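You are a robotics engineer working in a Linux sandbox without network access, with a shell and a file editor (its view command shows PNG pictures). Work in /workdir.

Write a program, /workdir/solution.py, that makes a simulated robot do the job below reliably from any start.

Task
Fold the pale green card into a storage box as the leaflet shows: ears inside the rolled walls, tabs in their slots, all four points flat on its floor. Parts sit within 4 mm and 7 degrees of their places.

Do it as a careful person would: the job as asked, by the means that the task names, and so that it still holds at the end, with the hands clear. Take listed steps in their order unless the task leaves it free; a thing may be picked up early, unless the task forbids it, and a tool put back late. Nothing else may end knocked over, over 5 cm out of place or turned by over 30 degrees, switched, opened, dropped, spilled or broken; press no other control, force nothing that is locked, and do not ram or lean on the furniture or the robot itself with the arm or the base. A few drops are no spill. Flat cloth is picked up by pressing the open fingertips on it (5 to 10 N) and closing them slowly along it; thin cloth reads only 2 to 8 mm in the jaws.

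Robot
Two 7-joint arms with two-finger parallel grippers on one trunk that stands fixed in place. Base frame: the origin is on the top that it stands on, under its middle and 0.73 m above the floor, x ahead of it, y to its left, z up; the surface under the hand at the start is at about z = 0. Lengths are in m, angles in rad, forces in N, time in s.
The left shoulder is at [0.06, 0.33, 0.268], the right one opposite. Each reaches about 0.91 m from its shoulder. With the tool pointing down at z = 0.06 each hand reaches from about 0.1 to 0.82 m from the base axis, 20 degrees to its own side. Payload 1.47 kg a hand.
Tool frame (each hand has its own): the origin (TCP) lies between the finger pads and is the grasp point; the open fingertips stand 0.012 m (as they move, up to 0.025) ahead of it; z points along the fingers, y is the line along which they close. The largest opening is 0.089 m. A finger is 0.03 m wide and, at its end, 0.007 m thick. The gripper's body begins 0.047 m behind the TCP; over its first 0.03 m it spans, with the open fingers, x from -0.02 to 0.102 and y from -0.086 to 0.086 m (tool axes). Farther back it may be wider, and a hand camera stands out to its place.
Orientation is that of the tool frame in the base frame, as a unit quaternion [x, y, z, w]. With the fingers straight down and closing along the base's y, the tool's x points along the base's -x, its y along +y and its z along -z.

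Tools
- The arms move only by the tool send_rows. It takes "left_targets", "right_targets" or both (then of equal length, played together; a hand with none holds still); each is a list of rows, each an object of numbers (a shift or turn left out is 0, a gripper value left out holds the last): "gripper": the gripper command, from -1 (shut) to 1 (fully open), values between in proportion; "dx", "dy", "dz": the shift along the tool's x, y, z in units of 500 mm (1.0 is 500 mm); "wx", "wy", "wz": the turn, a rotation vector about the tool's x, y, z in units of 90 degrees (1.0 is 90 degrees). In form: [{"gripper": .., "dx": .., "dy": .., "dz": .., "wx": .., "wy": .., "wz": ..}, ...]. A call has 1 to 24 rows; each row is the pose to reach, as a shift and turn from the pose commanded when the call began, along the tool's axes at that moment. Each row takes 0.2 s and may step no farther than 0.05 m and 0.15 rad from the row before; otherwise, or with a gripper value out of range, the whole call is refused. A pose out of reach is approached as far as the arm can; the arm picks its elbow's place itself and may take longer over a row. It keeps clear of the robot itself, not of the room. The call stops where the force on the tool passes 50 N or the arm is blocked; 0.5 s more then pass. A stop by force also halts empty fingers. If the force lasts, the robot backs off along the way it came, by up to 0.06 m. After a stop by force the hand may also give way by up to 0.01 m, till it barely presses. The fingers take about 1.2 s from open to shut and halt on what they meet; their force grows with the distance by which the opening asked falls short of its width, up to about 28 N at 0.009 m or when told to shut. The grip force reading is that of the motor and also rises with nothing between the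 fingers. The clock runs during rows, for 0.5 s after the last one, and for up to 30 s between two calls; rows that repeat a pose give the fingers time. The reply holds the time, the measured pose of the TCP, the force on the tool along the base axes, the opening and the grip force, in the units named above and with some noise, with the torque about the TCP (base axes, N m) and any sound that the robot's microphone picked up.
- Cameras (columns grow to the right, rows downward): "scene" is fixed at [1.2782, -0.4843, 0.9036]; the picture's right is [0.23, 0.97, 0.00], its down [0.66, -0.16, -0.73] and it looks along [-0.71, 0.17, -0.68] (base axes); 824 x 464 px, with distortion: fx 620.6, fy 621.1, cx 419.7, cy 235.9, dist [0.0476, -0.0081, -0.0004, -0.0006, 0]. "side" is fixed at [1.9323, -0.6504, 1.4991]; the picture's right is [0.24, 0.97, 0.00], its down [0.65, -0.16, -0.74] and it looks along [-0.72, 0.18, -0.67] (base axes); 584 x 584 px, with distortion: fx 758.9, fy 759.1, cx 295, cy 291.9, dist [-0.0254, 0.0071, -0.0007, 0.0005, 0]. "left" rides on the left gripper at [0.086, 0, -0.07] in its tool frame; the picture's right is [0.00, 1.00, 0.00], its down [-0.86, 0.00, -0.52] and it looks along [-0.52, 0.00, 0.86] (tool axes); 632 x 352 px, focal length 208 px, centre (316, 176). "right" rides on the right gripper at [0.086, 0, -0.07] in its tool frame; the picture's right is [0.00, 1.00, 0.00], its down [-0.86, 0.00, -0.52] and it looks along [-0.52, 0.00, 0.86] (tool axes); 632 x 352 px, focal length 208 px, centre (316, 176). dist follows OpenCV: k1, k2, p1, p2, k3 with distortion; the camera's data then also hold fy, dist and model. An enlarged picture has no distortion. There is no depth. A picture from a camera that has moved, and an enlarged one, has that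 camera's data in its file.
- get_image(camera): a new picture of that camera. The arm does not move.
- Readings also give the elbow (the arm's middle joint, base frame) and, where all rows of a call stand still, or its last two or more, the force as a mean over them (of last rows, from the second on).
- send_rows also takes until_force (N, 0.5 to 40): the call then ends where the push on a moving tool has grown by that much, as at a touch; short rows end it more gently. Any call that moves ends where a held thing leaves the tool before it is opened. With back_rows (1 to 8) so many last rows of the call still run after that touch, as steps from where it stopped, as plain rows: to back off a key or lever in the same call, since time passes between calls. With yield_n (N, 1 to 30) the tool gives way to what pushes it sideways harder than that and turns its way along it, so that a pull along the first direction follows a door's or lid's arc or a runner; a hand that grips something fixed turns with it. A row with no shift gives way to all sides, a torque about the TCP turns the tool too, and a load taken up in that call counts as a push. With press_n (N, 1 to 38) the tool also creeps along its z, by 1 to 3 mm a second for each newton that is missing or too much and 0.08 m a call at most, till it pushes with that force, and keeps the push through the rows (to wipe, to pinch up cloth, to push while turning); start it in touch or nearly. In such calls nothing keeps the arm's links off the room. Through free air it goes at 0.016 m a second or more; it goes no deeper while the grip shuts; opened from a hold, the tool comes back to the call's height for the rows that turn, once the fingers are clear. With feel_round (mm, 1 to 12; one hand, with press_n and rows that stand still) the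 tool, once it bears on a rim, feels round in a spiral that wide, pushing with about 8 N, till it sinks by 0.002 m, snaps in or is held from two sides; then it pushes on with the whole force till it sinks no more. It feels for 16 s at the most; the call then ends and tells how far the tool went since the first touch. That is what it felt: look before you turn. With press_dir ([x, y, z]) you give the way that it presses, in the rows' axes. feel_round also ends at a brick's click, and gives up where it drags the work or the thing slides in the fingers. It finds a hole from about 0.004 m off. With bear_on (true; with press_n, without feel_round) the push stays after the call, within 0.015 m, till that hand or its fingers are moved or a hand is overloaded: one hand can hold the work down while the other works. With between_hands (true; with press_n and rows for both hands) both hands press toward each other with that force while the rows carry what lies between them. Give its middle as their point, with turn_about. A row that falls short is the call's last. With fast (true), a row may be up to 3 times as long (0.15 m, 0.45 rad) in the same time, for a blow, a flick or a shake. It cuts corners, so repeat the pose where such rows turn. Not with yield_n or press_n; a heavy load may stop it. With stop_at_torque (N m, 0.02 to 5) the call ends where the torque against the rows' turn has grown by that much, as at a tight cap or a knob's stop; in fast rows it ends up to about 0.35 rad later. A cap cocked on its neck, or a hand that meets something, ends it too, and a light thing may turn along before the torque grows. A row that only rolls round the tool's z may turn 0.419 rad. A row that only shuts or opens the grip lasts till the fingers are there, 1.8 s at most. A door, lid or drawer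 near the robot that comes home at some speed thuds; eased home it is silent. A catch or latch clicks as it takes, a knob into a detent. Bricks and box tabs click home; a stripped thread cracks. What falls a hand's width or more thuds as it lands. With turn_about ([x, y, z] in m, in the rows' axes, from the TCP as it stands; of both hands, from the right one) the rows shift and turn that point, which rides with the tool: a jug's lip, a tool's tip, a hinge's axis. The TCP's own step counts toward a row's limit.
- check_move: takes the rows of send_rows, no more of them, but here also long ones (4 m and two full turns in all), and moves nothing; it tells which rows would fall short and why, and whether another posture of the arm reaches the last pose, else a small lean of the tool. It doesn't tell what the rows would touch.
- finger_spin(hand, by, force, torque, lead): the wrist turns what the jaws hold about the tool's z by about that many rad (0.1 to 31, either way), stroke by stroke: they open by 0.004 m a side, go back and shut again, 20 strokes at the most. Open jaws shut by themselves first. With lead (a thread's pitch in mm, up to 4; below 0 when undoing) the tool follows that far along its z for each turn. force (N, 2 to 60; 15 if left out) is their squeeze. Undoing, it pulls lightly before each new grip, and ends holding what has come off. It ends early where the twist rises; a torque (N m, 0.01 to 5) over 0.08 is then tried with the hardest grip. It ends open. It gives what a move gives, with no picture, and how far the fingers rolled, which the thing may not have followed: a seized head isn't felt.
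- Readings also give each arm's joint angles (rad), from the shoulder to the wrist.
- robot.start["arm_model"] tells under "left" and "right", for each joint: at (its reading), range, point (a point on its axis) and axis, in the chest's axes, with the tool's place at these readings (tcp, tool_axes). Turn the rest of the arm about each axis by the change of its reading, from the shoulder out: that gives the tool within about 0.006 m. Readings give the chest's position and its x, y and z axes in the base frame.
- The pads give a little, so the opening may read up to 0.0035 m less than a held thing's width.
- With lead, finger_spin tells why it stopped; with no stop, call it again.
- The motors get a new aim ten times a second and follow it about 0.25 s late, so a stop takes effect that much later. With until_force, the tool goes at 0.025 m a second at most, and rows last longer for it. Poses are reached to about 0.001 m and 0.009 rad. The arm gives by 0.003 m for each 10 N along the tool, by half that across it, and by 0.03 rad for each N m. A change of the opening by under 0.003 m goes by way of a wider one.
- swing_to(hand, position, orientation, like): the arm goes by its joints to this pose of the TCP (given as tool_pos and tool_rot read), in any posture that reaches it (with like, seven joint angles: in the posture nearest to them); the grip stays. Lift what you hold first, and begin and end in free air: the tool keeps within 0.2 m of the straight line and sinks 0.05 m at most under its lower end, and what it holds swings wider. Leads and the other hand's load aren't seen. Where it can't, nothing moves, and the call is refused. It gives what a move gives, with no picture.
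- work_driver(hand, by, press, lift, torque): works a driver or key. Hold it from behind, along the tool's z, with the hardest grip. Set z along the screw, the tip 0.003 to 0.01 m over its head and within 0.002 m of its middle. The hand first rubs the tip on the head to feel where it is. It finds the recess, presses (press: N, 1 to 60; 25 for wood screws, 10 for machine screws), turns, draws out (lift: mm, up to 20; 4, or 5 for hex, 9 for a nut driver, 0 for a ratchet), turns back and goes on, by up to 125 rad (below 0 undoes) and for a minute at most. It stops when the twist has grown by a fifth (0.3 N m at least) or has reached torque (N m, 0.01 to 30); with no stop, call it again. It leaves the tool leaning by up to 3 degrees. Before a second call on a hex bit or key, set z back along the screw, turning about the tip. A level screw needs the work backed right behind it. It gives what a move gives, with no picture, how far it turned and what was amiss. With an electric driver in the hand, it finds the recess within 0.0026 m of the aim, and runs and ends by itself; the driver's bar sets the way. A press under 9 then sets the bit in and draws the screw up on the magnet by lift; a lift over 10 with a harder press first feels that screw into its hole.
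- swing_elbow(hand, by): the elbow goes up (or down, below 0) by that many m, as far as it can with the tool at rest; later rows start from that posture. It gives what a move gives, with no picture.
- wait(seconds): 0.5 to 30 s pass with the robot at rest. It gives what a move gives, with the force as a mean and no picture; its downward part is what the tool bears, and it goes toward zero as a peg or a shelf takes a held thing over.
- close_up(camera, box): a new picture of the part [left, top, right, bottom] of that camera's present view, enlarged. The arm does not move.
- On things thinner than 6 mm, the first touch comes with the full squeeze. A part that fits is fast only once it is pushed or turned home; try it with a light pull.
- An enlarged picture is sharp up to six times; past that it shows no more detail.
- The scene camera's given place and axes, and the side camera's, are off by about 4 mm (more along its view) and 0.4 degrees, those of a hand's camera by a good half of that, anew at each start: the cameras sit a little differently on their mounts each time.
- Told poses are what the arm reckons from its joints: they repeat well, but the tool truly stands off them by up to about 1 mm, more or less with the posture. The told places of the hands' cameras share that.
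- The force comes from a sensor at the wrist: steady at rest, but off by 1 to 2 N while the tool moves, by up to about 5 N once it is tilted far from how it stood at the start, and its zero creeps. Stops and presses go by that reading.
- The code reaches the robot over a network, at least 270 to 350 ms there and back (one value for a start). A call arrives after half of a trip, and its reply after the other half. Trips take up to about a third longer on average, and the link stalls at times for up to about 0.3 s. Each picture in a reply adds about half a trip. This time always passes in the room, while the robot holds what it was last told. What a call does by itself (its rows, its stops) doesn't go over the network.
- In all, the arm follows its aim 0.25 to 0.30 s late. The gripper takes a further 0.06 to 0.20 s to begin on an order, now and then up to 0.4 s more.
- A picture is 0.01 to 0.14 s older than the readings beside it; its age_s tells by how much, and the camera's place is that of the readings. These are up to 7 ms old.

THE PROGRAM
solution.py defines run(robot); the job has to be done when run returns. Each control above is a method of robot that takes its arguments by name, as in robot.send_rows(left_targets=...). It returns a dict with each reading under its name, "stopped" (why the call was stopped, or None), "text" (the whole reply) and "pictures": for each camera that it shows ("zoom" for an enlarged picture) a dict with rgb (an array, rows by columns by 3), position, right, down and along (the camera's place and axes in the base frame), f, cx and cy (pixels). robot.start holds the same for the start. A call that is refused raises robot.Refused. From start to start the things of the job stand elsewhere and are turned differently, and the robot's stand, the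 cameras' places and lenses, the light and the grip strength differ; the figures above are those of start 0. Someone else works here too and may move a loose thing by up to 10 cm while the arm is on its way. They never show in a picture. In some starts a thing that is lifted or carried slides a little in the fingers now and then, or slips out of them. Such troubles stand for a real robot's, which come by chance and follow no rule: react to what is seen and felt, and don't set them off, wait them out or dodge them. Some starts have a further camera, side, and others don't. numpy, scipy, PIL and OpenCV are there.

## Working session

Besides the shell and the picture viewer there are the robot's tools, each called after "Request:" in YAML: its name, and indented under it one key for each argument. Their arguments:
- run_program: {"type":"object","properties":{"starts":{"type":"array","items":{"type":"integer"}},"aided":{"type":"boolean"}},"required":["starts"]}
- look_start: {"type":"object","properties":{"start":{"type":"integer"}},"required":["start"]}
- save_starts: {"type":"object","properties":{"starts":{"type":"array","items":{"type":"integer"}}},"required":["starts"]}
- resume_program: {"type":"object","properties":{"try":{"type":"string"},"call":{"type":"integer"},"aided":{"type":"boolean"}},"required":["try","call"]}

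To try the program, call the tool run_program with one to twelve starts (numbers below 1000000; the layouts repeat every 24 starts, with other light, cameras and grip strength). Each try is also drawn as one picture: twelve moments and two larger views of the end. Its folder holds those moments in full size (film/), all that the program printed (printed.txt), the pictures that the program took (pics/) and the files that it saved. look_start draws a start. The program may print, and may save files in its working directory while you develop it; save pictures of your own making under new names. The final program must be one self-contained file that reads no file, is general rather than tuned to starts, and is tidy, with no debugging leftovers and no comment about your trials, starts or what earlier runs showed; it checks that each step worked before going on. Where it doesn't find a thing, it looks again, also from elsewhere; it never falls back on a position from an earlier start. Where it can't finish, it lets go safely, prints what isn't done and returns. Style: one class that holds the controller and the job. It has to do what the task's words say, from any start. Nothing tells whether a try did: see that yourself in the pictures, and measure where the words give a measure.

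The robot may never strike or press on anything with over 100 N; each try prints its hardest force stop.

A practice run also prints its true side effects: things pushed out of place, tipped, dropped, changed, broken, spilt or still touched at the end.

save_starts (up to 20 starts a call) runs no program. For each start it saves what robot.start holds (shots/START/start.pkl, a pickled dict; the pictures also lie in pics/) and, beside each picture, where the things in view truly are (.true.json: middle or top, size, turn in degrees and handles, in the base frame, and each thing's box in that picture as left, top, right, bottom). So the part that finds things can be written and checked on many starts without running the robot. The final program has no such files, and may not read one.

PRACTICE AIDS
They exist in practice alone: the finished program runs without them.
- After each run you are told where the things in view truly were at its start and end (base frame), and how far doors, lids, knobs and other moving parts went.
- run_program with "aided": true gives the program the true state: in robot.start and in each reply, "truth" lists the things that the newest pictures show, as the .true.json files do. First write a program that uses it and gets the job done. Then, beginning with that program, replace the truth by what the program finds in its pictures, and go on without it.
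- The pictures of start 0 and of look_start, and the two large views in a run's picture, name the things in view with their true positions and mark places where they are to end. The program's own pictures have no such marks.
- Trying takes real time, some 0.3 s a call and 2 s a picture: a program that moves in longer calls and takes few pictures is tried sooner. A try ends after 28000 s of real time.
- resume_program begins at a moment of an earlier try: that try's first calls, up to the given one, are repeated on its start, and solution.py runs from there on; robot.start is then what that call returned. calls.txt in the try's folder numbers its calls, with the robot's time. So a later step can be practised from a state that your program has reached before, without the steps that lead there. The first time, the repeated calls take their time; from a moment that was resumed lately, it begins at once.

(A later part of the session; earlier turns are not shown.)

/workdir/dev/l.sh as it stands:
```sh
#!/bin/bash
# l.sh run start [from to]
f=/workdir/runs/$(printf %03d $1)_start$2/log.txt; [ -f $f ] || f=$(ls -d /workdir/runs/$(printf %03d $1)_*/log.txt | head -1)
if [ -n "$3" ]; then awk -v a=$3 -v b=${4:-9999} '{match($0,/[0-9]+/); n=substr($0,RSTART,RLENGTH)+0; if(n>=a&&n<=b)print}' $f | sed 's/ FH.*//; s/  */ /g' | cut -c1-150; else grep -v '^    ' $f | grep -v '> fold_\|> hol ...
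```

```bash
cd /workdir && echo == 47; cat runs/058_start47/log.txt | cut -c1-220 | tail -30; cat dev/arms.py; sed -n 1,80p dev/kin.py
```

```text
== 47
{'layout': 23}
    [4] r tip [-443.8  168.3  190.3] err [-0.2 -0.   0.3] F [-0.   0.1  0. ] o 0.0 FH [-0.   0.1  0. ] q [ 0.4  0.2  0.9 -0.2]
    [5] r tip [-443.7  168.3  190.3] err [-0.1 -0.   0.3] F [-0.1  0.1 -0.1] o 0.0 FH [-0.1  0.1 -0.1] q [ 0.4  0.2  0.9 -0.2]
    [7] l tip [  0.6  -0.2 190. ] err [ 0.6 -0.2  0. ] F [ 0.1 -0.5 -0.1] o 0.0 FH [ 0.1  0.1 -0.2] q [ 0.1  0.   1.1 -0. ]
    [8] l tip [ -0.4   0.2 190.1] err [-0.4  0.3  0.1] F [ 0.  -0.3 -0.1] o 0.0 FH [ 0.   0.  -0.3] q [ 0.1  0.   1.1 -0. ]
[8] > calibrate []
    [9] l tip [ 63.4  20.  226.3] err [-0.6 -0.2  0.3] F [ 0.  -0.1 -0.1] o 0.0 FH [-0.1 -0.  -0.3] q [-0.  -0.   1.2 -0.2]
    [10] l tip [ 63.4  19.8 226.4] err [-0.6 -0.2  0.4] F [ 0.  -0.3 -0.1] o 0.0 FH [-0.2  0.1 -0.2] q [-0.  -0.   1.2 -0.2]
    [12] l tip [-19.3  78.2 165.2] err [ 0.5  0.2 -0.8] F [ 0.  -0.2 -0.1] o 0.0 FH [-0.1  0.1 -0.2] q [0.3 0.2 1.1 1.3]
    [13] l tip [-19.4  78.3 166.5] err [0.6 0.2 0.5] F [ 0.1 -0.3 -0.1] o 0.0 FH [-0.2 -0.  -0.1] q [0.3 0.2 1.1 1.3]
    [16] l tip [-14.2 -13.7 166.1] err [0.3 0.1 0.1] F [ 0.1 -0.3  0. ] o 0.0 FH [-0.2 -0.1  0. ] q [-0.2 -0.1  1.  -1.5]
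    [17] l tip [-14.2 -13.7 166.1] err [0.3 0.1 0.1] F [ 0.  -0.1 -0.1] o 0.0 FH [-0.2 -0.  -0.2] q [-0.2 -0.1  1.  -1.5]
[18 t44] calibrate q[0.98, 0.55, 0.99, 1.0, 0.98] [0. 0. 0. 0.] mount [ 3.3  0.6  2.  -0.2  0.2  0. ] card [   0.8  -89.6 -134.7] err [-2.1 -0.4  0.1] 
[18] > drag [array([305.8, 399.4, 449.3])]
    [19] l tip [ 0.2 30.5 36.6] err [0.2 0.2 0.2] F [-0.1 -0.2  0. ] o 0.0 FH [-0.   0.1 -0.2] q [-0.6  0.4  0.  -1. ]
    [20] l tip [ 0.2 30.4 36.7] err [0.2 0.1 0.3] F [ 0.  -0.3 -0.1] o 0.0 FH [-0.1  0.3 -0.1] q [-0.6  0.4  0.  -1. ]
    [21] l tip [-0.4 30.  15.3] err [-0.3 -0.4 -0. ] F [-0.2 -0.2  0.1] o 0.0 FH [-0.   0.2 -0.2] q [-1.   0.4 -0.1 -1. ]
    [22] l tip [-0.8 30.2  7.8] err [0. 0. 0.] F [-0.3  0.2  1.1] o 0.0 FH [-0.2 -0.  -0.1] q [-1.2  0.4 -0.2 -1. ]
    [23] l tip [-0.3 41.7  6.3] err [-0.1 -0.7  0. ] F [ 0.2 -1.4  2.4] o 0.0 FH [-0.1  0.1  0. ] q [-1.1  0.4 -0.2 -1.1]
    [24] l tip [  0.2 108.6  21.1] err [ 0.1  0.  -0.2] F [-0.1 -0.5 -0.2] o 0.0 FH [-0.1  0.2  0. ] q [-1.2 -2.1 -0.3  0.8]
    [25] l tip [ -0.7  37.7 158.3] err [-0.7  0.3 -0.6] F [-0.1 -0.3 -0.2] o 0.0 FH [-0.1  0.1  0. ] q [-0.3 -2.8 -0.8  1.9]
    [26] l tip [ -0.1  -1.1 190.8] err [-0.1 -1.2 -0.2] F [ 0.1 -0.4 -0.1] o 0.0 FH [-0.   0.2  0.1] q [ 0.6 -3.1 -1.1  2.5]
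    [27] l tip [ -0.4   0.5 190.9] err [-0.5  0.4 -0.1] F [ 0.1 -0.3  0.1] o 0.0 FH [-0.1  0.1 -0.1] q [ 0.6 -3.1 -1.1  2.5]
[28 t70] look q[0.96] [0. 0. 0. 0.] card [  49.  -139.2 -135.3] err [1.6 2.3 0.1] 
[28] > drag [array([305.8, 399.4, 449.3])]
  <29> left hand out of reach, approached as far as the arm can: row 15 (row 15: the arm would meet the other arm; short by 0.004 m and 0.122 rad)
[29] !! drag: the left arm fell short of its aim (out of reach)
GAVE UP
    [31] snap fail 
END 31  [0. 0. 0. 0.]
"""arms.py rundir lo hi : closest links of the two arms"""
import sys,pickle,numpy as np
sys.path.insert(0,'/workdir/dev')
from kin import Arm
np.set_printoptions(precision=2,suppress=True,linewidth=200)
A={h:Arm(h) for h in('left','right')}
def links(h,q):
    P,R,pts,axs=A[h].fk(np.array(q)); fl=P-R[:,2]*0.17
    return {'upper':(pts[1],pts[3]),'fore':(pts[3],pts[5]),'wrist':(pts[5],fl),'grip':(fl,P-R[:,2]*0.06),'cam':(P+R@[0.086,0,-0.07],P+R@[0.05,0,-0.15])}
def dist(a,b):
    t=np.linspace(0,1,25)[:,None]; p=a[0]+t*(a[1]-a[0]); q=b[0]+t*(b[1]-b[0]); return np.linalg.norm(p[:,None]-q[None],axis=2).min()
def near(r):
    L,R=links('left',r['left_joint angles']),links('right',r['right_joint angles'])
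    return sorted((round(1000*dist(L[a],R[b])),'L'+a,'R'+b) for a in L for b in R)
if __name__=='__main__':
    S=pickle.load(open(f'/workdir/runs/{sys.argv[1]}/states.pkl','rb'))
    for n in sorted(S):
        if int(sys.argv[2])<=n<=int(sys.argv[3]):
            r=pickle.loads(S[n])['readings']
            print(n,near(r)[:2],'L',np.array(r['left_tool_pos']),'e',np.array(r['left_elbow']),'R',np.array(r['right_tool_pos']),'e',np.array(r['right_elbow']),np.array(r['right_joint angles'])[[2,4,5]])
import pickle,numpy as np
from scipy.spatial.transform import Rotation as Rot
np.set_printoptions(precision=3, suppress=True, linewidth=160)
ST=pickle.load(open('/workdir/shots/2/start.pkl','rb'))
def rod(a,t):
    K=np.array([[0,-a[2],a[1]],[a[2],0,-a[0]],[-a[1],a[0],0]]); return np.eye(3)+np.sin(t)*K+(1-np.cos(t))*K@K
class Arm:
    def __init__(s,h,st=ST):
        m=st['arm_model'][h]; o=np.array(st['chest position'])
        s.q0=np.array(m['at']); s.lim=np.array(m['range']); s.pt=np.array(m['point'])+o
        s.ax=np.array(m['axis']); s.ax/=np.linalg.norm(s.ax,axis=1)[:,None]; s.tcp=np.array(m['tcp'])+o; s.R=np.array(m['tool_axes']).T
    def fk(s,q):
        R=np.eye(3); t=np.zeros(3); pts=[];axs=[]
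        for i in range(7):
            pts.append(R@s.pt[i]+t); axs.append(R@s.ax[i])
            r=rod(s.ax[i],q[i]-s.q0[i]); t=t+R@(s.pt[i]-r@s.pt[i]); R=R@r
        return R@s.tcp+t,R@s.R,np.array(pts),np.array(axs)
    def ik(s,p,R,q=None,it=80,up=0.0):
        q=(s.q0 if q is None else q).copy()
        for _ in range(it):
            P,Q,pts,axs=s.fk(q)
            e=np.r_[p-P,0.3*Rot.from_matrix(R@Q.T).as_rotvec()]
            J=np.vstack([np.cross(axs,P-pts).T,0.3*axs.T])
            Ji=J.T@np.linalg.inv(J@J.T+2e-4*np.eye(6)); dq=Ji@e
            if up:
                g=np.r_[np.cross(axs[:3],pts[3]-pts[:3])[:,2],0,0,0,0]; dq+=up*(np.eye(7)-np.linalg.pinv(J)@J)@g
            dq*=min(1,0.3/np.abs(dq).max())
            q=np.clip(q+dq,s.lim[:,0]+0.03,s.lim[:,1]-0.03)
            if np.abs(dq).max()<1e-4: break
        return q,np.linalg.norm(e)
if __name__=='__main__':
    for h in('left','right'):
        a=Arm(h); P,R,pts,axs=a.fk(np.zeros(7)); print(h,P,'\n',R,'\n',pts,'\n',axs)
    a=Arm('right'); print(a.fk(np.array([-2.042, -0.634, 2.032, 2.253, 0.857, 0.778, 2.531]))[:3])
```

```bash
cd /workdir && awk '{match($0,/[0-9]+/); n=substr($0,RSTART,RLENGTH)+0; if(n>=17&&n<=98)print}' runs/058_start54/log.txt | sed 's/FH \[[^]]*\]//; s/  */ /g' | grep -v '19[01]\.\|159\.\|158\.' | cut -c1-140; for s in 43 25 51 53; do echo == $s; dev/l.sh 58 $s | grep -A1 '> drag' | grep look | cut -c1-120; done
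```

```text
[17 t41] calibrate q[0.99, 0.6, 1.0, 0.98, 0.99] [0. 0. 0. 0.] mount [-2.7 2.3 -2. 0.2 -0.1 -0.1] card [ 2.3 -83.8 -135. ] err [-1.5 -0.1 -0
[17] > drag [array([ 575.9, -254.9, 363. ])]
 [18] r tip [29.5 -0.6 36.4] err [-0.9 -0.6 0.1] F [ 0.5 0.1 -0.2] o 0.0 q [ 0.4 -0.3 1.4 0.1]
 [19] r tip [30.4 0.2 36.6] err [0. 0.1 0.3] F [ 0.7 0.3 -0.3] o 0.0 q [ 0.4 -0.3 1.4 0.1]
 [20] r tip [30.6 0.5 15.3] err [ 0.3 0.4 -0. ] F [ 0.7 0.5 -0.1] o 0.0 q [ 0.4 -0.3 1.3 0.1]
 [21] r tip [30.9 0.4 7.7] err [0. 0. 0.] F [0.2 0.4 0.3] o 0.0 q [ 0.4 -0.3 1.3 0.1]
 [22] r tip [43. 0.1 6.1] err [ 0.7 -0.1 -0.1] F [-0.3 0.3 0.7] o 0.0 q [ 0.4 -0.3 1.3 0.1]
 [23] r tip [105.4 0.4 21.1] err [ 0.9 0.3 -0.2] F [ 0.6 0.5 -0.4] o 0.0 q [ 0.4 -0.3 1.5 0.1]
[27 t69] look q[0.99] [0. 0. 0. 0.] card [ -45.3 -131.5 -135.2] err [-1.6 -0.1 -0.3] 
[27] > drag [array([ 575.9, -254.9, 363. ])]
 [28] r tip [ 0.3 30.2 35.9] err [ 0.2 -0.1 -0.5] F [ 0.5 0.6 -0.3] o 0.0 q [ 0.2 -0.7 1. 2.2]
 [29] r tip [ 0.3 30.3 37.5] err [ 0.2 -0.2 1.2] F [ 0.5 -0. -0.5] o 0.0 q [ 0.2 -0.7 1. 2.2]
 [30] r tip [ 0.2 29.9 15.8] err [ 0.2 -0.5 0.5] F [ 0.9 0.2 -0.4] o 0.0 q [ 0.2 -0.7 0.9 2.2]
 [31] r tip [ 0.4 30.2 7.6] err [0. 0. 0.] F [0.5 0.2 0.4] o 0.0 q [ 0.2 -0.7 0.9 2.2]
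 [32] r tip [ 0. 41.6 6.2] err [-0. -0.9 0.1] F [ 0.6 -0.4 0.3] o 0.0 q [ 0.2 -0.7 0.9 2.3]
 [33] r tip [ -0.2 104.5 21.5] err [-0.3 -0.1 0.2] F [ 1.2 -0.2 -0.2] o 0.0 q [ 0.2 -0.6 1. 2.3]
[40 t96] look q[0.0, 0.98, 0.99] [0. 0. 0. 0.] card [ -38.2 -139.8 -134.8] err [-1.3 -0.5 -0.3] 
[46 t109] look q[0.02, 0.95, 0.99] [0. 0. 0. 0.] card [ -38.4 -140.1 -134.8] err [-1.1 -0.3 -0.3] 
[46] > fold_flap [0]
[46] > drag [array([ 451.4, -224.7, 363. ])]
 [47] r tip [-0.4 30.9 36.5] err [-0.5 0.5 0.2] F [ 0.8 0.9 -0.4] o 0.0 q [ 0.2 -0.6 1. 2.2]
 [48] r tip [ 0.6 31. 36.5] err [0.5 0.6 0.2] F [ 0.7 0.7 -0.1] o 0.0 q [ 0.2 -0.6 1. 2.2]
 [49] r tip [ 0.1 31.1 15. ] err [ 0.2 0.6 -0.3] F [0.8 0.1 0.1] o 0.0 q [ 0.2 -0.6 0.9 2.2]
 [50] r tip [ 0.3 31.2 7.8] err [0. 0. 0.] F [0.6 0.3 0.3] o 0.0 q [ 0.2 -0.7 0.9 2.3]
 [51] r tip [ 0.8 42.4 6.3] err [ 1. -0. 0.] F [ 0.7 -0.4 0.9] o 0.0 q [ 0.2 -0.7 0.9 2.3]
 [52] r tip [ 0.7 130.9 21.3] err [ 0.9 0.2 -0. ] F [0.8 0.4 0. ] o 0.0 q [ 0.2 -0.6 1.1 2.3]
[59 t140] look q[0.1, 1.0, 1.0] [0. 0. 0. 0.] card [ -25.7 -152.4 -136. ] err [-1. -0.4 -0.1] 
[59] > drag [array([ 451.4, -224.7, 363. ])]
 [60] r tip [ 0.2 30.5 36.4] err [0.3 0.1 0.1] F [0.1 0.5 0.2] o 0.0 q [ 0.4 -0.7 1.1 -0.8]
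 [61] r tip [ 0.2 30.5 36.6] err [0.3 0.1 0.3] F [ 0.2 0.5 -0.1] o 0.0 q [ 0.4 -0.7 1.1 -0.8]
 [62] r tip [-1. 30.8 15.4] err [-0.9 0.3 0.1] F [ 0.5 0.5 -0.3] o 0.0 q [ 0.4 -0.8 1. -0.8]
 [63] r tip [-0.5 30.6 7.7] err [0. 0. 0.] F [0.9 0.4 0.2] o 0.0 q [ 0.4 -0.8 1. -0.8]
 [64] r tip [-0.7 42.5 6.4] err [-0.6 0.1 0.2] F [0.8 0.2 0.4] o 0.0 q [ 0.4 -0.8 1. -0.8]
 [65] r tip [ -0.7 110.6 21.4] err [-0.6 0. 0.1] F [ 0.5 0.2 -0.1] o 0.0 q [ 0.4 -0.7 1.1 -0.7]
 [72] r tip [ -0.3 0. 192.1] err [-0.3 -0. 1.1] F [0.5 0.5 0. ] o 0.0 q [ 0.2 -0. 1.1 0.1]
[73 t175] look q[0.1, 0.99, 0.98] [0. 0. 0. 0.] card [ -15.5 -162.8 -136.4] err [-1.1 -0.2 -0.3] 
[73] > drag [array([ 451.4, -224.7, 363. ])]
 [74] r tip [-0.2 29.3 37. ] err [-0.3 -1. 0.6] F [ 0.7 0.5 -0.1] o 0.0 q [ 0.3 -0.7 1.1 -0.8]
 [75] r tip [ 0.4 30.8 35.8] err [ 0.5 0.5 -0.6] F [0.6 0.7 0.2] o 0.0 q [ 0.3 -0.7 1.1 -0.8]
 [76] r tip [-0.4 30.8 14.8] err [-0.3 0.5 -0.6] F [0.8 0.9 0.1] o 0.0 q [ 0.3 -0.7 1. -0.8]
 [77] r tip [ 0. 30.8 7.7] err [0. 0. 0.] F [0.5 0.4 0. ] o 0.0 q [ 0.3 -0.7 1. -0.8]
 [78] r tip [-0.3 43.2 6.6] err [-0.2 0.9 0.4] F [0.4 0.1 0.6] o 0.0 q [ 0.3 -0.7 1. -0.8]
 [79] r tip [-0.7 95.7 21. ] err [-0.6 0.7 -0.3] F [0.6 0.8 0.2] o 0.0 q [ 0.4 -0.7 1.1 -0.7]
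[87 t210] look q[0.06, 0.95, 0.98] [0. 0. 0. 0.] card [ -8.2 -171.3 -136.2] err [-1.3 -0.6 -0.3] 
[87] > drag [array([ 451.4, -224.7, 363. ])]
 [88] r tip [-0.6 30.4 36.7] err [-0.5 -0. 0.4] F [0.7 0.5 0.3] o 0.0 q [ 0.3 -0.6 1. -0.8]
 [89] r tip [ 0.6 30.3 36.6] err [0.6 0. 0.2] F [0.8 0.7 0.1] o 0.0 q [ 0.3 -0.7 1.1 -0.8]
 [90] r tip [-0.4 30.2 14.9] err [-0.4 -0. -0.5] F [0.6 0.9 0. ] o 0.0 q [ 0.3 -0.7 1. -0.8]
 [91] r tip [ 0.5 30.4 7.9] err [0. 0. 0.] F [0.7 0.5 0.3] o 0.0 q [ 0.3 -0.7 1. -0.8]
 [92] r tip [ 0. 42.8 6.3] err [-0. 0.6 -0.1] F [ 0.7 -0.4 1.4] o 0.0 q [ 0.3 -0.7 1. -0.8]
 [93] r tip [ 0.5 84.3 20.8] err [ 0.4 0.2 -0.6] F [0.7 0.3 0.2] o 0.0 q [ 0.3 -0.6 1.1 -0.8]
[98 t237] look q[0.97] [0. 0. 0. 0.] card [ 26.1 -206.1 -136.1] err [-1.5 -0.2 -0.4] 
[98] > drag [array([ 451.4, -224.7, 363. ])]
== 43
[28 t70] look q[0.96] [0. 0. 0. 0.] card [ -51.3 -132.9 -135.1] err [ 1.  -1.3  0. ] 
[38 t90] look q[0.96] [0. 0. 0. 0.] card [-102.2  -81.6 -135. ] err [ 0.9 -1.1  0.1] 
[55 t127] look q[0.95] [0. 0. 0. 0.] card [ -15.4 -167.9 -134.9] err [ 0.8 -1.1  0. ] 
[65 t153] look q[0.95] [0. 0. 0. 0.] card [  36.3 -116.9 -135.1] err [ 0.6 -1.1  0.1] 
== 25
[29 t76] look q[0.97] [0. 0. 0. 0.] card [ -54.3 -135.6 -134.6] err [-0.9 -0.6  0. ] 
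[39 t97] look q[0.96] [0. 0. 0. 0.] card [  -5.6 -184.7 -134.6] err [-0.8 -0.9  0. ] 
[55 t129] look q[0.96] [0. 0. 0. 0.] card [ -18.2 -172.4 -134.6] err [-1.  -0.8  0.1] 
[65 t156] look q[0.94] [0. 0. 0. 0.] card [  36.3 -116.8 -134.6] err [-0.8 -0.5  0.1] 
== 51
[31 t77] look q[0.95, 1.0] [0. 0. 0. 0.] card [ -16.3 -105.2 -133.7] err [0.7 0.6 0.3] 
[44 t107] look q[0.97, 0.99] [0. 0. 0. 0.] card [ -19.6 -108.1 -133.6] err [0.4 0.2 0.2] 
== 53
[30 t75] look q[0.96] [0. 0. 0. 0.] card [  51.2 -133.8 -134.2] err [0.  0.8 0. ] 
[43 t106] look q[0.05, 0.95, 0.98] [0. 0. 0. 0.] card [  59.4 -123.7 -135.3] err [-0.1  0.4  0. ] 
```

```bash
cd /workdir && dev/l.sh 58 28 | head -30; echo; n=$(grep -n 'SLIP' runs/058_start28/log.txt | head -1 | cut -d: -f1); sed -n "$((n-12)),$((n+50))p" runs/058_start28/log.txt | sed 's/FH \[[^]]*\]//; s/  */ /g' | cut -c1-170
```

```text
{'layout': 4}
[7] > calibrate []
[17 t41] calibrate q[0.98, 0.53, 0.98, 1.0, 0.96] [0. 0. 0. 0.] mount [ 0.8  0.6 -2.   0.  -0.1 -0. ] card [   1.8  -85.3 -135.6] err [-0.4 -0.6 -0.2] 
[25 t60] look q[0.94] [0. 0. 0. 0.] card [   1.6  -85.3 -135.5] err [-0.2 -0.4 -0.1] 
  FH [ 1.3 -0.6 11.3] q [ 1.   1.1  0.1  1.2 -0.9  0.  -0.8]
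[59 t138] fold_ears q[0.97] [0. 0. 0. 0.] ears [82. 84.] card [   2.   -85.1 -135.9] err [-0.3 -0.1 -0.2] l:0,?,?,?,82,85
[59] > pinch_point [0]
[77] > crease_flap [0]
depth 7.4 4
[85] !! crease_flap: SLIP a
[85] !! fold_flap: SLIP a
Trouble: SLIP a
[93 t203] look q[0.95, 0.95] [1. 0. 0. 0.] half [ 1.  1.  2. 47.] card [   2.7  -84.8 -136. ] err [-0.6 -0.6 -0.2] l:0,10,2,49,82,85
[101 t219] look q[0.89, 0.89] [1. 0. 0. 0.] half [ 1.  6. 12. 57.] card [   2.6  -84.7 -136. ] err [-0.4 -0.6 -0.2] l:0,?,?,?,82,85
  FH [ 0.3 -0.1 11.8] q [ 1.   1.1  0.1  1.2 -1.   0.  -0.8]
[101] > pinch_point [0]
[122] > crease_flap [0]
depth 2.0 4
[137] !! crease_flap: the left arm fell short of its aim (out of reach)
[137] !! fold_flap: the left arm fell short of its aim (out of reach)
Trouble: the left arm fell short of its aim (out of reach)
Trouble: the left arm fell short of its aim (out of reach)
[150 t316] look q[0.51, 0.53, 0.53, 0.75, 0.75] [22.  0.  0.  0.] half [ 22.  18.  36. -29.] card [  -1.1  -87.5 -137. ] err [-0.3 -0.1 -0.3] l:50,-27,-10,60,81,85 r:13,0,0,?,1,0
[158 t335] look q[0.64, 0.64, 0.64] [22.  0.  0.  0.] half [22. 12. 24. 14.] card [  -0.4  -87.2 -137. ] err [-0.4 -0.7 -0.3] l:50,-27,?,?,81,85 r:10,0,0,0,1,0
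  FH [ 2.   0.7 11.3] q [ 1.   1.2  0.2  1.2 -1.   0.  -0.8]
[158] > regrip_point [0]
[163] > crease_flap [0]
depth 10.7 4
[176] !! crease_flap: the left arm fell short of its aim (out of reach)
[176] !! fold_flap: the left arm fell short of its aim (out of reach)

 [75] l tip [176.2 -0. 5.6] err [ 0.3 -0.1 -0.3] F [-0.3 -0.1 0.2] o 59.6 q [-0.1 0. 0.6 -0.8]
 [76] l tip [128.5 0.3 13.1] err [0.1 0.2 0.1] F [1.1 0.2 0.3] o 60.0 q [-0. 0. 0.6 -0.7]
 [77] l tip [157.1 0.1 13. ] err [ 0.1 -0.1 0.1] F [ 0.6 -0.3 0.2] o 2.0 q [-0.1 0. 0.6 -0.8]
[77] > crease_flap [0]
 [78] l tip [157.2 0.1 9.2] err [ 0.2 -0. 0.3] F [ 0.9 -0. 0.7] o 2.0 q [-0.1 0. 0.6 -0.8]
 [79] l tip [157.3 0.1 7.5] err [ 0.3 -0. 0.2] F [0.4 0.2 0.6] o 2.0 q [-0.1 0. 0.6 -0.8]
 [80] l tip [157.4 0. 7.4] err [ 0.5 -0.1 1.6] F [-0.7 1.4 3.5] o 2.0 q [-0.1 0. 0.6 -0.8]
 [81] l tip [157.4 -0.1 7.4] err [ 0.5 -0.2 2. ] F [-0.7 0.6 4.3] o 2.0 q [-0.1 0. 0.6 -0.8]
depth 7.4 4
 [82] l tip [140.1 0.3 48.9] err [ 0.4 0.1 -0.2] F [ 2.4 -0. 1. ] o 2.0 q [-0.1 0. 0.7 -0.7]
 [84] snap l:4,29,15,41,82,85
 [85] l tip [139.9 0.3 93.6] err [0.2 0.2 0.1] F [-0.3 -0.1 0. ] o 14.0 q [-0.1 -0. 0.8 -0.7]
[85] !! crease_flap: SLIP a
[85] !! fold_flap: SLIP a
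Trouble: SLIP a
 [86] l tip [139.8 -0.1 155.8] err [ 0.1 -0.2 -0.1] F [0.1 0. 0. ] o 14.0 q [-0.1 -0. 1. -0.7]
 [87] r tip [-37.3 19.7 35.5] err [ -4.7 1.8 -15. ] F [-0.3 0.6 -0.9] o 0.0 q [ 0.2 -0.9 0.1 -0.9]
 [88] r tip [-37.4 20. 83.3] err [-0.1 0.3 -0.5] F [-0.3 1.1 -1. ] o 0.0 q [ 0.3 -0.8 0.1 -1. ]
 [89] r tip [-447.5 147.6 190.3] err [-0.2 -1.5 0.3] F [ 0.1 0.5 -0.4] o 0.0 q [ 0.6 0.4 0.9 -0.3]
 [90] r tip [-447.7 149.1 190.4] err [-0.4 -0. 0.4] F [-0.1 0.1 -0.2] o 0.0 q [ 0.6 0.4 0.9 -0.3]
 [91] l tip [ 0.8 0.6 191.1] err [0.7 0.4 0.1] F [0. 0. 0.2] o 0.0 q [ 0.1 0. 1.1 -0.5]
 [92] l tip [ -0.6 0. 191. ] err [-0.5 0.1 0. ] F [-0.1 -0. 0.1] o 0.0 q [ 0.1 0.1 1.1 -0.5]
[93 t203] look q[0.95, 0.95] [1. 0. 0. 0.] half [ 1. 1. 2. 47.] card [ 2.7 -84.8 -136. ] err [-0.6 -0.6 -0.2] l:0,10,2,49,82,85
[93] > fold_flap [0]
[93] > hold [0]
 [94] r tip [-32.9 17.2 45.2] err [-0.6 -1.1 -0.2] F [-0. 0.3 -1. ] o 0.0 q [ 0.3 -0.9 0.1 -0.9]
 [95] r tip [-32.4 18.3 45.4] err [-0. -0.1 -0. ] F [-0.3 0.5 -1.2] o 0.0 q [ 0.3 -0.9 0.1 -0.9]
 [96] r tip [-32.3 18.4 15.6] err [0.1 0.1 0.2] F [-0.7 0.6 -0.7] o 0.0 q [ 0.2 -0.9 0.1 -0.8]
 [97] r tip [-31.7 18.7 5.5] err [0. 0. 0.] F [-0.2 0.6 -0.6] o 0.0 q [ 0.2 -0.9 0.1 -0.8]
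 [98] r tip [-32.3 18.8 5.7] err [0. 0. 0.] F [ 1.5 -0.8 10.7] o 0.0 q [ 0.1 -1. 0. -0.8]
 [99] l tip [ -0.8 0.2 191.3] err [-0.7 0.3 0.3] F [ 0.3 -0.1 0. ] o 0.0 q [ 0.1 0.1 1.1 -0.5]
 [100] l tip [ 0.3 -0.2 191.4] err [ 0.4 -0.1 0.4] F [0.1 0.1 0. ] o 0.0 q [ 0.1 0.1 1.1 -0.5]
[101 t219] look q[0.89, 0.89] [1. 0. 0. 0.] half [ 1. 6. 12. 57.] card [ 2.6 -84.7 -136. ] err [-0.4 -0.6 -0.2] l:0,?,?,?,82,85
 q [ 1. 1.1 0.1 1.2 -1. 0. -0.8]
[101] > pinch_point [0]
 [102] l tip [225.4 3.5 60. ] err [ 0.4 -0.1 0. ] F [ 0. -0.2 0.2] o 0.0 q [-0. 0. 0.8 0.7]
 [103] l tip [224.9 3.5 60.1] err [-0.2 0.2 0.1] F [-0.2 0.4 0. ] o 0.0 q [-0. 0. 0.7 0.7]
 [104] l tip [224.7 3.2 5.6] err [-0.3 -0.2 -0.4] F [-0. 0.1 0.1] o 0.0 q [-0. 0. 0.6 0.7]
 [105] l tip [224.7 2.6 0.2] err [0. 0. 0.] F [-0. 0.1 0.4] o 0.0 q [-0. 0. 0.6 0.7]
 [106] l tip [221. 3.1 0. ] err [ 0. -0.3 -0. ] F [-0.2 0.2 0.4] o 0.0 q [-0. 0. 0.6 0.7]
 [107] l tip [218.6 3. 0.3] err [ 0.4 -0.4 0.3] F [0.2 0.2 0.1] o 0.0 q [-0. 0. 0.6 0.7]
 [108] l tip [218.1 3.3 0.1] err [ 0.7 -0.1 0.1] F [ 1.3 -0.4 1.6] o 0.0 q [-0. 0. 0.6 0.7]
 [109] l tip [216.8 2.7 0.1] err [ 0.2 -0.7 0.1] F [0.3 0.2 0.2] o 0.0 q [-0. 0. 0.6 0.7]
 [110] l tip [215.9 3.1 0. ] err [ 0.1 -0.3 -0. ] F [ 0.1 -0.1 0. ] o 0.0 q [-0. 0. 0.6 0.7]
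 [111] l tip [215.4 3.4 -0.2] err [ 0.4 -0. -0.2] F [ 1.1 -0.5 1.3] o 0.0 q [-0. 0. 0.6 0.7]
 [112] l tip [213.7 2.5 0. ] err [-0.5 -0.8 -0. ] F [0.2 0.1 0.4] o 0.0 q [-0. 0. 0.6 0.7]
 [113] l tip [213.6 2.8 0. ] err [ 0.2 -0.6 -0. ] F [ 1.1 -0.4 1.7] o 0.0 q [-0. 0. 0.6 0.7]
 [114] l tip [212.3 3.7 0. ] err [-0.3 0.3 -0. ] F [0.2 0.6 0.4] o 0.0 q [-0. 0. 0.6 0.7]
[114] edge [202. 0.2]
 [115] l tip [192.1 3.1 36.1] err [ 0. -0.3 -0.1] F [0.1 0. 0.3] o 0.0 q [0. 0. 0.7 0.8]
 [116] l tip [221.4 3. 24.8] err [ 0.4 -0.4 -0.4] F [-0.1 -0.1 0.2] o 0.0 q [-0. 0. 0.7 0.7]
 [117] l tip [220.8 3.8 45.7] err [-0.2 0.4 -0.9] F [0.1 0.2 0. ] o 0.0 q [-0. 0. 0.7 0.7]
 [118] l tip [179. -0.6 49.7] err [-0. -0.5 -0.4] F [-0.2 0.1 0.2] o 60.4 q [ 0.2 -0.1 0.7 -0.7]
 [119] l tip [179.2 -0.3 49.8] err [ 0. -0.4 -0.3] F [0. 0. 0.2] o 60.4 q [ 0.2 -0.1 0.7 -0.7]
 [120] l tip [176.3 0.2 6.2] err [0.3 0.1 0.1] F [-0.1 -0. 0.3] o 60.4 q [ 0.2 -0.1 0.6 -0.7]
 [121] l tip [128.7 0.3 13.1] err [ 0.2 0.2 -0. ] F [ 1.3 -0.3 0.8] o 60.8 q [ 0.2 -0.1 0.5 -0.6]
 [122] l tip [157. 0.5 12.6] err [-0.1 0.5 -0.3] F [ 0.6 -0.7 0.2] o 2.0 q [ 0.2 -0.1 0.6 -0.7]
[122] > crease_flap [0]
 [123] l tip [157.4 0.3 8.8] err [ 0.4 0.2 -0.1] F [ 1. -0.9 0.3] o 2.0 q [ 0.2 -0.1 0.6 -0.7]
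 [124] l tip [157.5 0.2 7. ] err [ 0.4 0.1 -0.2] F [ 0.6 -0.8 0.3] o 2.0 q [ 0.2 -0.1 0.6 -0.7]
 [125] l tip [157.4 0.1 5.6] err [0.3 0. 0.1] F [ 2.2 -1.7 1. ] o 2.0 q [ 0.2 -0.1 0.6 -0.7]
 [126] l tip [157.4 -0. 4.1] err [ 0.4 -0.1 0. ] F [ 0.6 -1.1 1. ] o 2.0 q [ 0.2 -0.1 0.6 -0.7]
 [127] l tip [157.4 0.3 3.7] err [0.3 0.2 1. ] F [ 2.5 -1.6 0.8] o 2.0 q [ 0.2 -0.1 0.5 -0.7]
```

```bash
cd /workdir && n=$(grep -n 'SLIP' runs/058_start34/log.txt | head -1 | cut -d: -f1); sed -n "$((n-6)),$((n+50))p" runs/058_start34/log.txt | sed 's/FH \[[^]]*\]//; s/  */ /g; s/ q \[.*//' | cut -c1-170; echo; grep -h -A12 '> regrip' runs/058_start36/log.txt | grep 'regrip\|snap\|depth' | cut -c1-120; grep -h 'half' runs/058_start36/log.txt runs/058_start38/log.txt | cut -c1-200
```

```text
 [81] l tip [135.9 -1. 49.8] err [ 6.5 -1. 7. ] F [ 8.9 2.3 11.3] o 2.0
 [82] l tip [134.7 -1.3 50.5] err [ 6.8 -1.3 8.2] F [ 9. 1.1 12.2] o 2.0
 [83] l tip [134. -1.9 50.1] err [ 7.5 -1.9 8. ] F [ 9.1 1.5 12.9] o 2.0
 [84] l tip [96.5 -0.8 56.3] err [-0.4 -0.7 1.5] F [-0.2 -1.9 3.8] o 2.0
 [85] snap l:0,22,84,-15,82,84
 [86] l tip [96.5 0.3 99.3] err [-0.3 0.3 0.1] F [-0. 0.2 -0.1] o 14.0
[86] !! crease_flap: SLIP c
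[86] !! fold_flap: SLIP c
Trouble: SLIP c
 [87] l tip [ 97.1 0.4 155.9] err [0.3 0.4 0. ] F [0. 0. 0.5] o 14.0
 [88] r tip [-35.3 20.8 36.1] err [ -4.6 1.9 -13.8] F [-0.2 -0.1 -0.5] o 0.0
 [89] r tip [-35.1 20.9 83.6] err [ 0.3 0.1 -0.1] F [-0.1 -0.4 -0.9] o 0.0
 [90] r tip [-414.9 164.9 190.2] err [1.4 1.6 0.2] F [-0.1 -0.5 -0.3] o 0.0
 [91] r tip [-417. 163.1 190.2] err [-0.8 -0.1 0.2] F [-0.4 -0. -0.8] o 0.0
 [92] l tip [ 0.6 0. 190.6] err [ 0.7 -0. -0.4] F [ 0.1 -0.2 0. ] o 0.0
 [93] l tip [ -0.3 0.1 191.4] err [-0.4 0. 0.4] F [-0.2 -0.3 0.1] o 0.0
[94 t218] look q[0.95, 0.95] [1. 0. 0. 0.] half [ 1. 18. 36. 21.] card [ 2.1 -76.8 -135.5] err [ 0.6 -0.5 -0. ] l:0,15,45,17,82,84
[94] > fold_flap [0]
[94] > hold [0]
 [95] r tip [-33.2 17.1 44.5] err [-0.8 -1.1 -0.9] F [-0.2 -0. -0.2] o 0.0
 [96] r tip [-32.4 18.2 45.9] err [0. 0. 0.5] F [-0.3 -0.1 -0.4] o 0.0
 [97] r tip [-32.5 17.5 15.7] err [-0.1 -0.7 0.3] F [-0.1 -0.3 -0.4] o 0.0
 [98] r tip [-32. 17.6 4.9] err [0. 0. 0.] F [-0.2 -0. 0.3] o 0.0
 [99] r tip [-32.5 17.5 5.1] err [0. 0. 0.] F [ 2.4 -1.5 11.1] o 0.0
 [100] l tip [ -0.1 0. 191.7] err [-0.1 0. 0.7] F [-0.2 -0.2 0.2] o 0.0
 [101] l tip [ -0.2 0.1 190.4] err [-0.2 0. -0.6] F [-0.3 -0.4 0.5] o 0.0
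[102 t235] look q[0.89] [1. 0. 0. 0.] half [ 1. 18. 36. 21.] card [ 1.9 -76.7 -135.5] err [ 1. -0.3 0. ] l:0,?,?,?,82,84

[102] > regrip_point [0]
 [103] l tip [147.2 0.4 101.9] err [-0.5 0.4 -0.2] F [-0.2 -0.5 0.3] o 88.4
 [104] l tip [148.2 0.1 102.5] err [0.5 0.1 0.4] F [-0.1 -0.2 0.3] o 88.4
 [105] l tip [147.7 -0.4 49.9] err [ 0. -0.4 -0.2] F [ 0.3 -0.1 0.1] o 88.4
 [106] l tip [137.3 -0. 50. ] err [0.6 0. 0.2] F [-0.6 -0.1 0.4] o 2.8
 [107] l tip [157.1 -0.5 16.8] err [ 0.1 -0.4 0.1] F [-1.6 -1.6 0.8] o 4.0
[107] > crease_flap [0]
 [108] l tip [157.3 0.1 12.8] err [0.3 0.2 0. ] F [ 0.4 -0.2 0.7] o 2.8
 [109] l tip [157.6 0.4 11.3] err [0.6 0.5 0.1] F [0.5 0. 0.9] o 2.8
 [110] l tip [157.4 0.3 10.1] err [0.4 0.4 0.2] F [-0.3 -0.3 0.8] o 2.0
 [111] l tip [157.5 0.4 8.5] err [0.5 0.5 0.1] F [ 0.3 -0.2 0.7] o 2.0
 [112] l tip [157.7 0.4 7. ] err [0.7 0.5 0.1] F [ 0.4 -0.3 0.6] o 2.0
 [113] l tip [157.6 0.3 5.7] err [0.6 0.4 0.4] F [ 0.3 -0.2 1. ] o 2.0
 [114] l tip [157.7 0.2 3.9] err [ 0.7 0.3 -0. ] F [-0.1 -0.1 1. ] o 2.0
 [115] l tip [157.7 0.1 3.1] err [0.7 0.2 0.6] F [ 0.1 -0.4 0.9] o 2.0
 [116] l tip [157.7 0.1 2.3] err [0.7 0.2 1.2] F [-0.9 1. 2.8] o 2.0
 [117] l tip [157.7 0. 2.2] err [0.7 0.1 1.8] F [-1.3 1.7 5.3] o 2.0
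depth 2.2 5
 [118] l tip [141.5 -0.2 45. ] err [ 1.7 -0.2 1.1] F [3.4 1.2 1.6] o 2.0
 [119] snap l:45,1,-40,86,82,84
 [120] l tip [136.1 -0.4 41.3] err [ 1.4 -0.3 1.6] F [3.4 0.2 1.9] o 2.0
 [121] l tip [133.4 -0.3 39.3] err [ 1.8 -0.3 1.6] F [3.8 0.7 2.9] o 2.0
 [122] l tip [131. -0.5 38. ] err [ 2.5 -0.4 2.5] F [4.2 0.9 4.1] o 2.0
 [123] l tip [128.3 -0.4 36.2] err [ 2.6 -0.3 3. ] F [4.4 1.3 5.3] o 2.0
 [124] l tip [99.9 -0.3 50. ] err [ 2.9 -0.2 1.7] F [5.6 0.1 2. ] o 2.0
 [125] snap l:92,-7,-96,100,82,84
 <126> stops so far: 1, the hardest at 52 N | stopped in row 20 (left hand): the force on the tool passed its limit at 52 N (the readings are from after the stop); the co
[126] !! crease_flap: the left arm fell short of its aim (stopped in row 20 (left hand): the force on the tool passed its limit at 52 N (the readings are from after the s
[126] !! fold_flap: the left arm fell short of its aim (stopped in row 20 (left hand): the force on the tool passed its limit at 52 N (the readings are from after the sto

[521] > regrip_point [3]
depth 15.8 6
    [529] snap  l:89,93,86,-88,?,90 r:?,92,?,?,90,? b:5,24,18,43 f:90,92,87,-89
[111 t250] look q[0.94, 0.94] [1. 0. 0. 0.] half [ 1.  1.  2. 47.] card [ 115.8  -99.1 -135.3] err [-0.1  1.5 -0.1] l:0,0,0,?,83,83
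[119 t266] look q[0.91] [1. 0. 0. 0.] half [ 1.  1.  2. 47.] card [ 115.5  -99.1 -135.4] err [ 0.2  1.3 -0. ] l:0,?,?,?,83,83
[370 t788] look q[0.99, 0.99] [88.  1. 88.  0.] half [ 1.  6. 12. 32.] card [114.9 -98.5 134.7] err [-0.8  0.9 -0.3] l:90,93,86,-90,83,83 r:91,91,88,-90,82,80 f:0,9,?,?
[378 t804] look q[0.92] [88.  1. 88.  0.] half [ 1.  6. 12. 32.] card [114.6 -98.9 134.7] err [-0.3  1.5 -0.1] l:90,93,86,-90,83,83 r:92,91,88,-91,82,80
[513 t1077] look q[1.0, 1.0] [88. 88. 88.  1.] half [ 1. 12. 24. 39.] card [115.1 -99.4 -46. ] err [ 0.9  1.3 -0.4] l:89,93,86,-88,83,89 r:91,92,87,?,89,80 f:89,92,87,-88
[521 t1095] look q[0.9] [88. 88. 88.  1.] half [ 1. 12. 24. 39.] card [ 114.8 -100.   -46.1] err [ 1.6  1.6 -0.4] l:89,93,86,-88,83,90 r:91,92,87,-90,90,? f:90,92,87,-89
[126 t272] look q[0.96, 0.96] [22.  0.  0.  0.] half [22. 18. 36. -4.] card [ 114.8  -98.  -135. ] err [0.6 0.  0.3] l:12,14,43,5,83,84
[134 t288] look q[0.92] [22.  0.  0.  0.] half [22. 18. 36. -4.] card [ 114.9  -98.1 -135. ] err [0.6 0.2 0.2] l:12,?,?,?,83,84
[296 t618] look q[0.96, 0.96] [88.  0.  1.  0.] half [  1.  24.  48. -22.] card [114.3 -97.8  43.3] err [1.  0.1 0.2] l:91,93,86,-90,83,84 r:1,18,43,15,83,81
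[304 t633] look q[0.81, 0.81] [88.  0.  1.  0.] half [ 1. 18. 36. 21.] card [114.7 -98.1  43.4] err [0.8 0.6 0.2] l:92,93,86,-91,83,84 r:1,?,?,?,83,81
[419 t870] look q[0.99, 0.99] [88.  1. 88.  0.] half [ 1.  6. 12. 57.] card [114.9 -97.7 134.5] err [0.6 0.1 0.5] l:91,92,87,-90,82,84 r:90,93,86,-89,83,81 f:0,?,?,52
[427 t886] look q[0.91] [88.  1. 88.  0.] half [ 1.  6. 12. 57.] card [114.6 -97.7 134.5] err [ 0.8 -0.1  0.1] l:91,92,87,-90,82,84 r:91,93,86,-90,83,81
[559 t1152] look q[0.99, 0.99] [88. 88. 88.  1.] half [ 1.  1.  2. 47.] card [113.8 -99.2 -45.1] err [1.5 0.2 0.1] l:89,92,87,-88,82,89 r:91,93,86,?,89,80 f:89,92,87,-88
[567 t1167] look q[0.9, 0.9] [88. 88. 88.  1.] half [ 1.  6. 12. 57.] card [113.3 -99.5 -45.4] err [1.7 0.1 0.3] l:89,92,87,-87,82,90 r:91,93,86,-90,89,? f:90,92,87,-88
```

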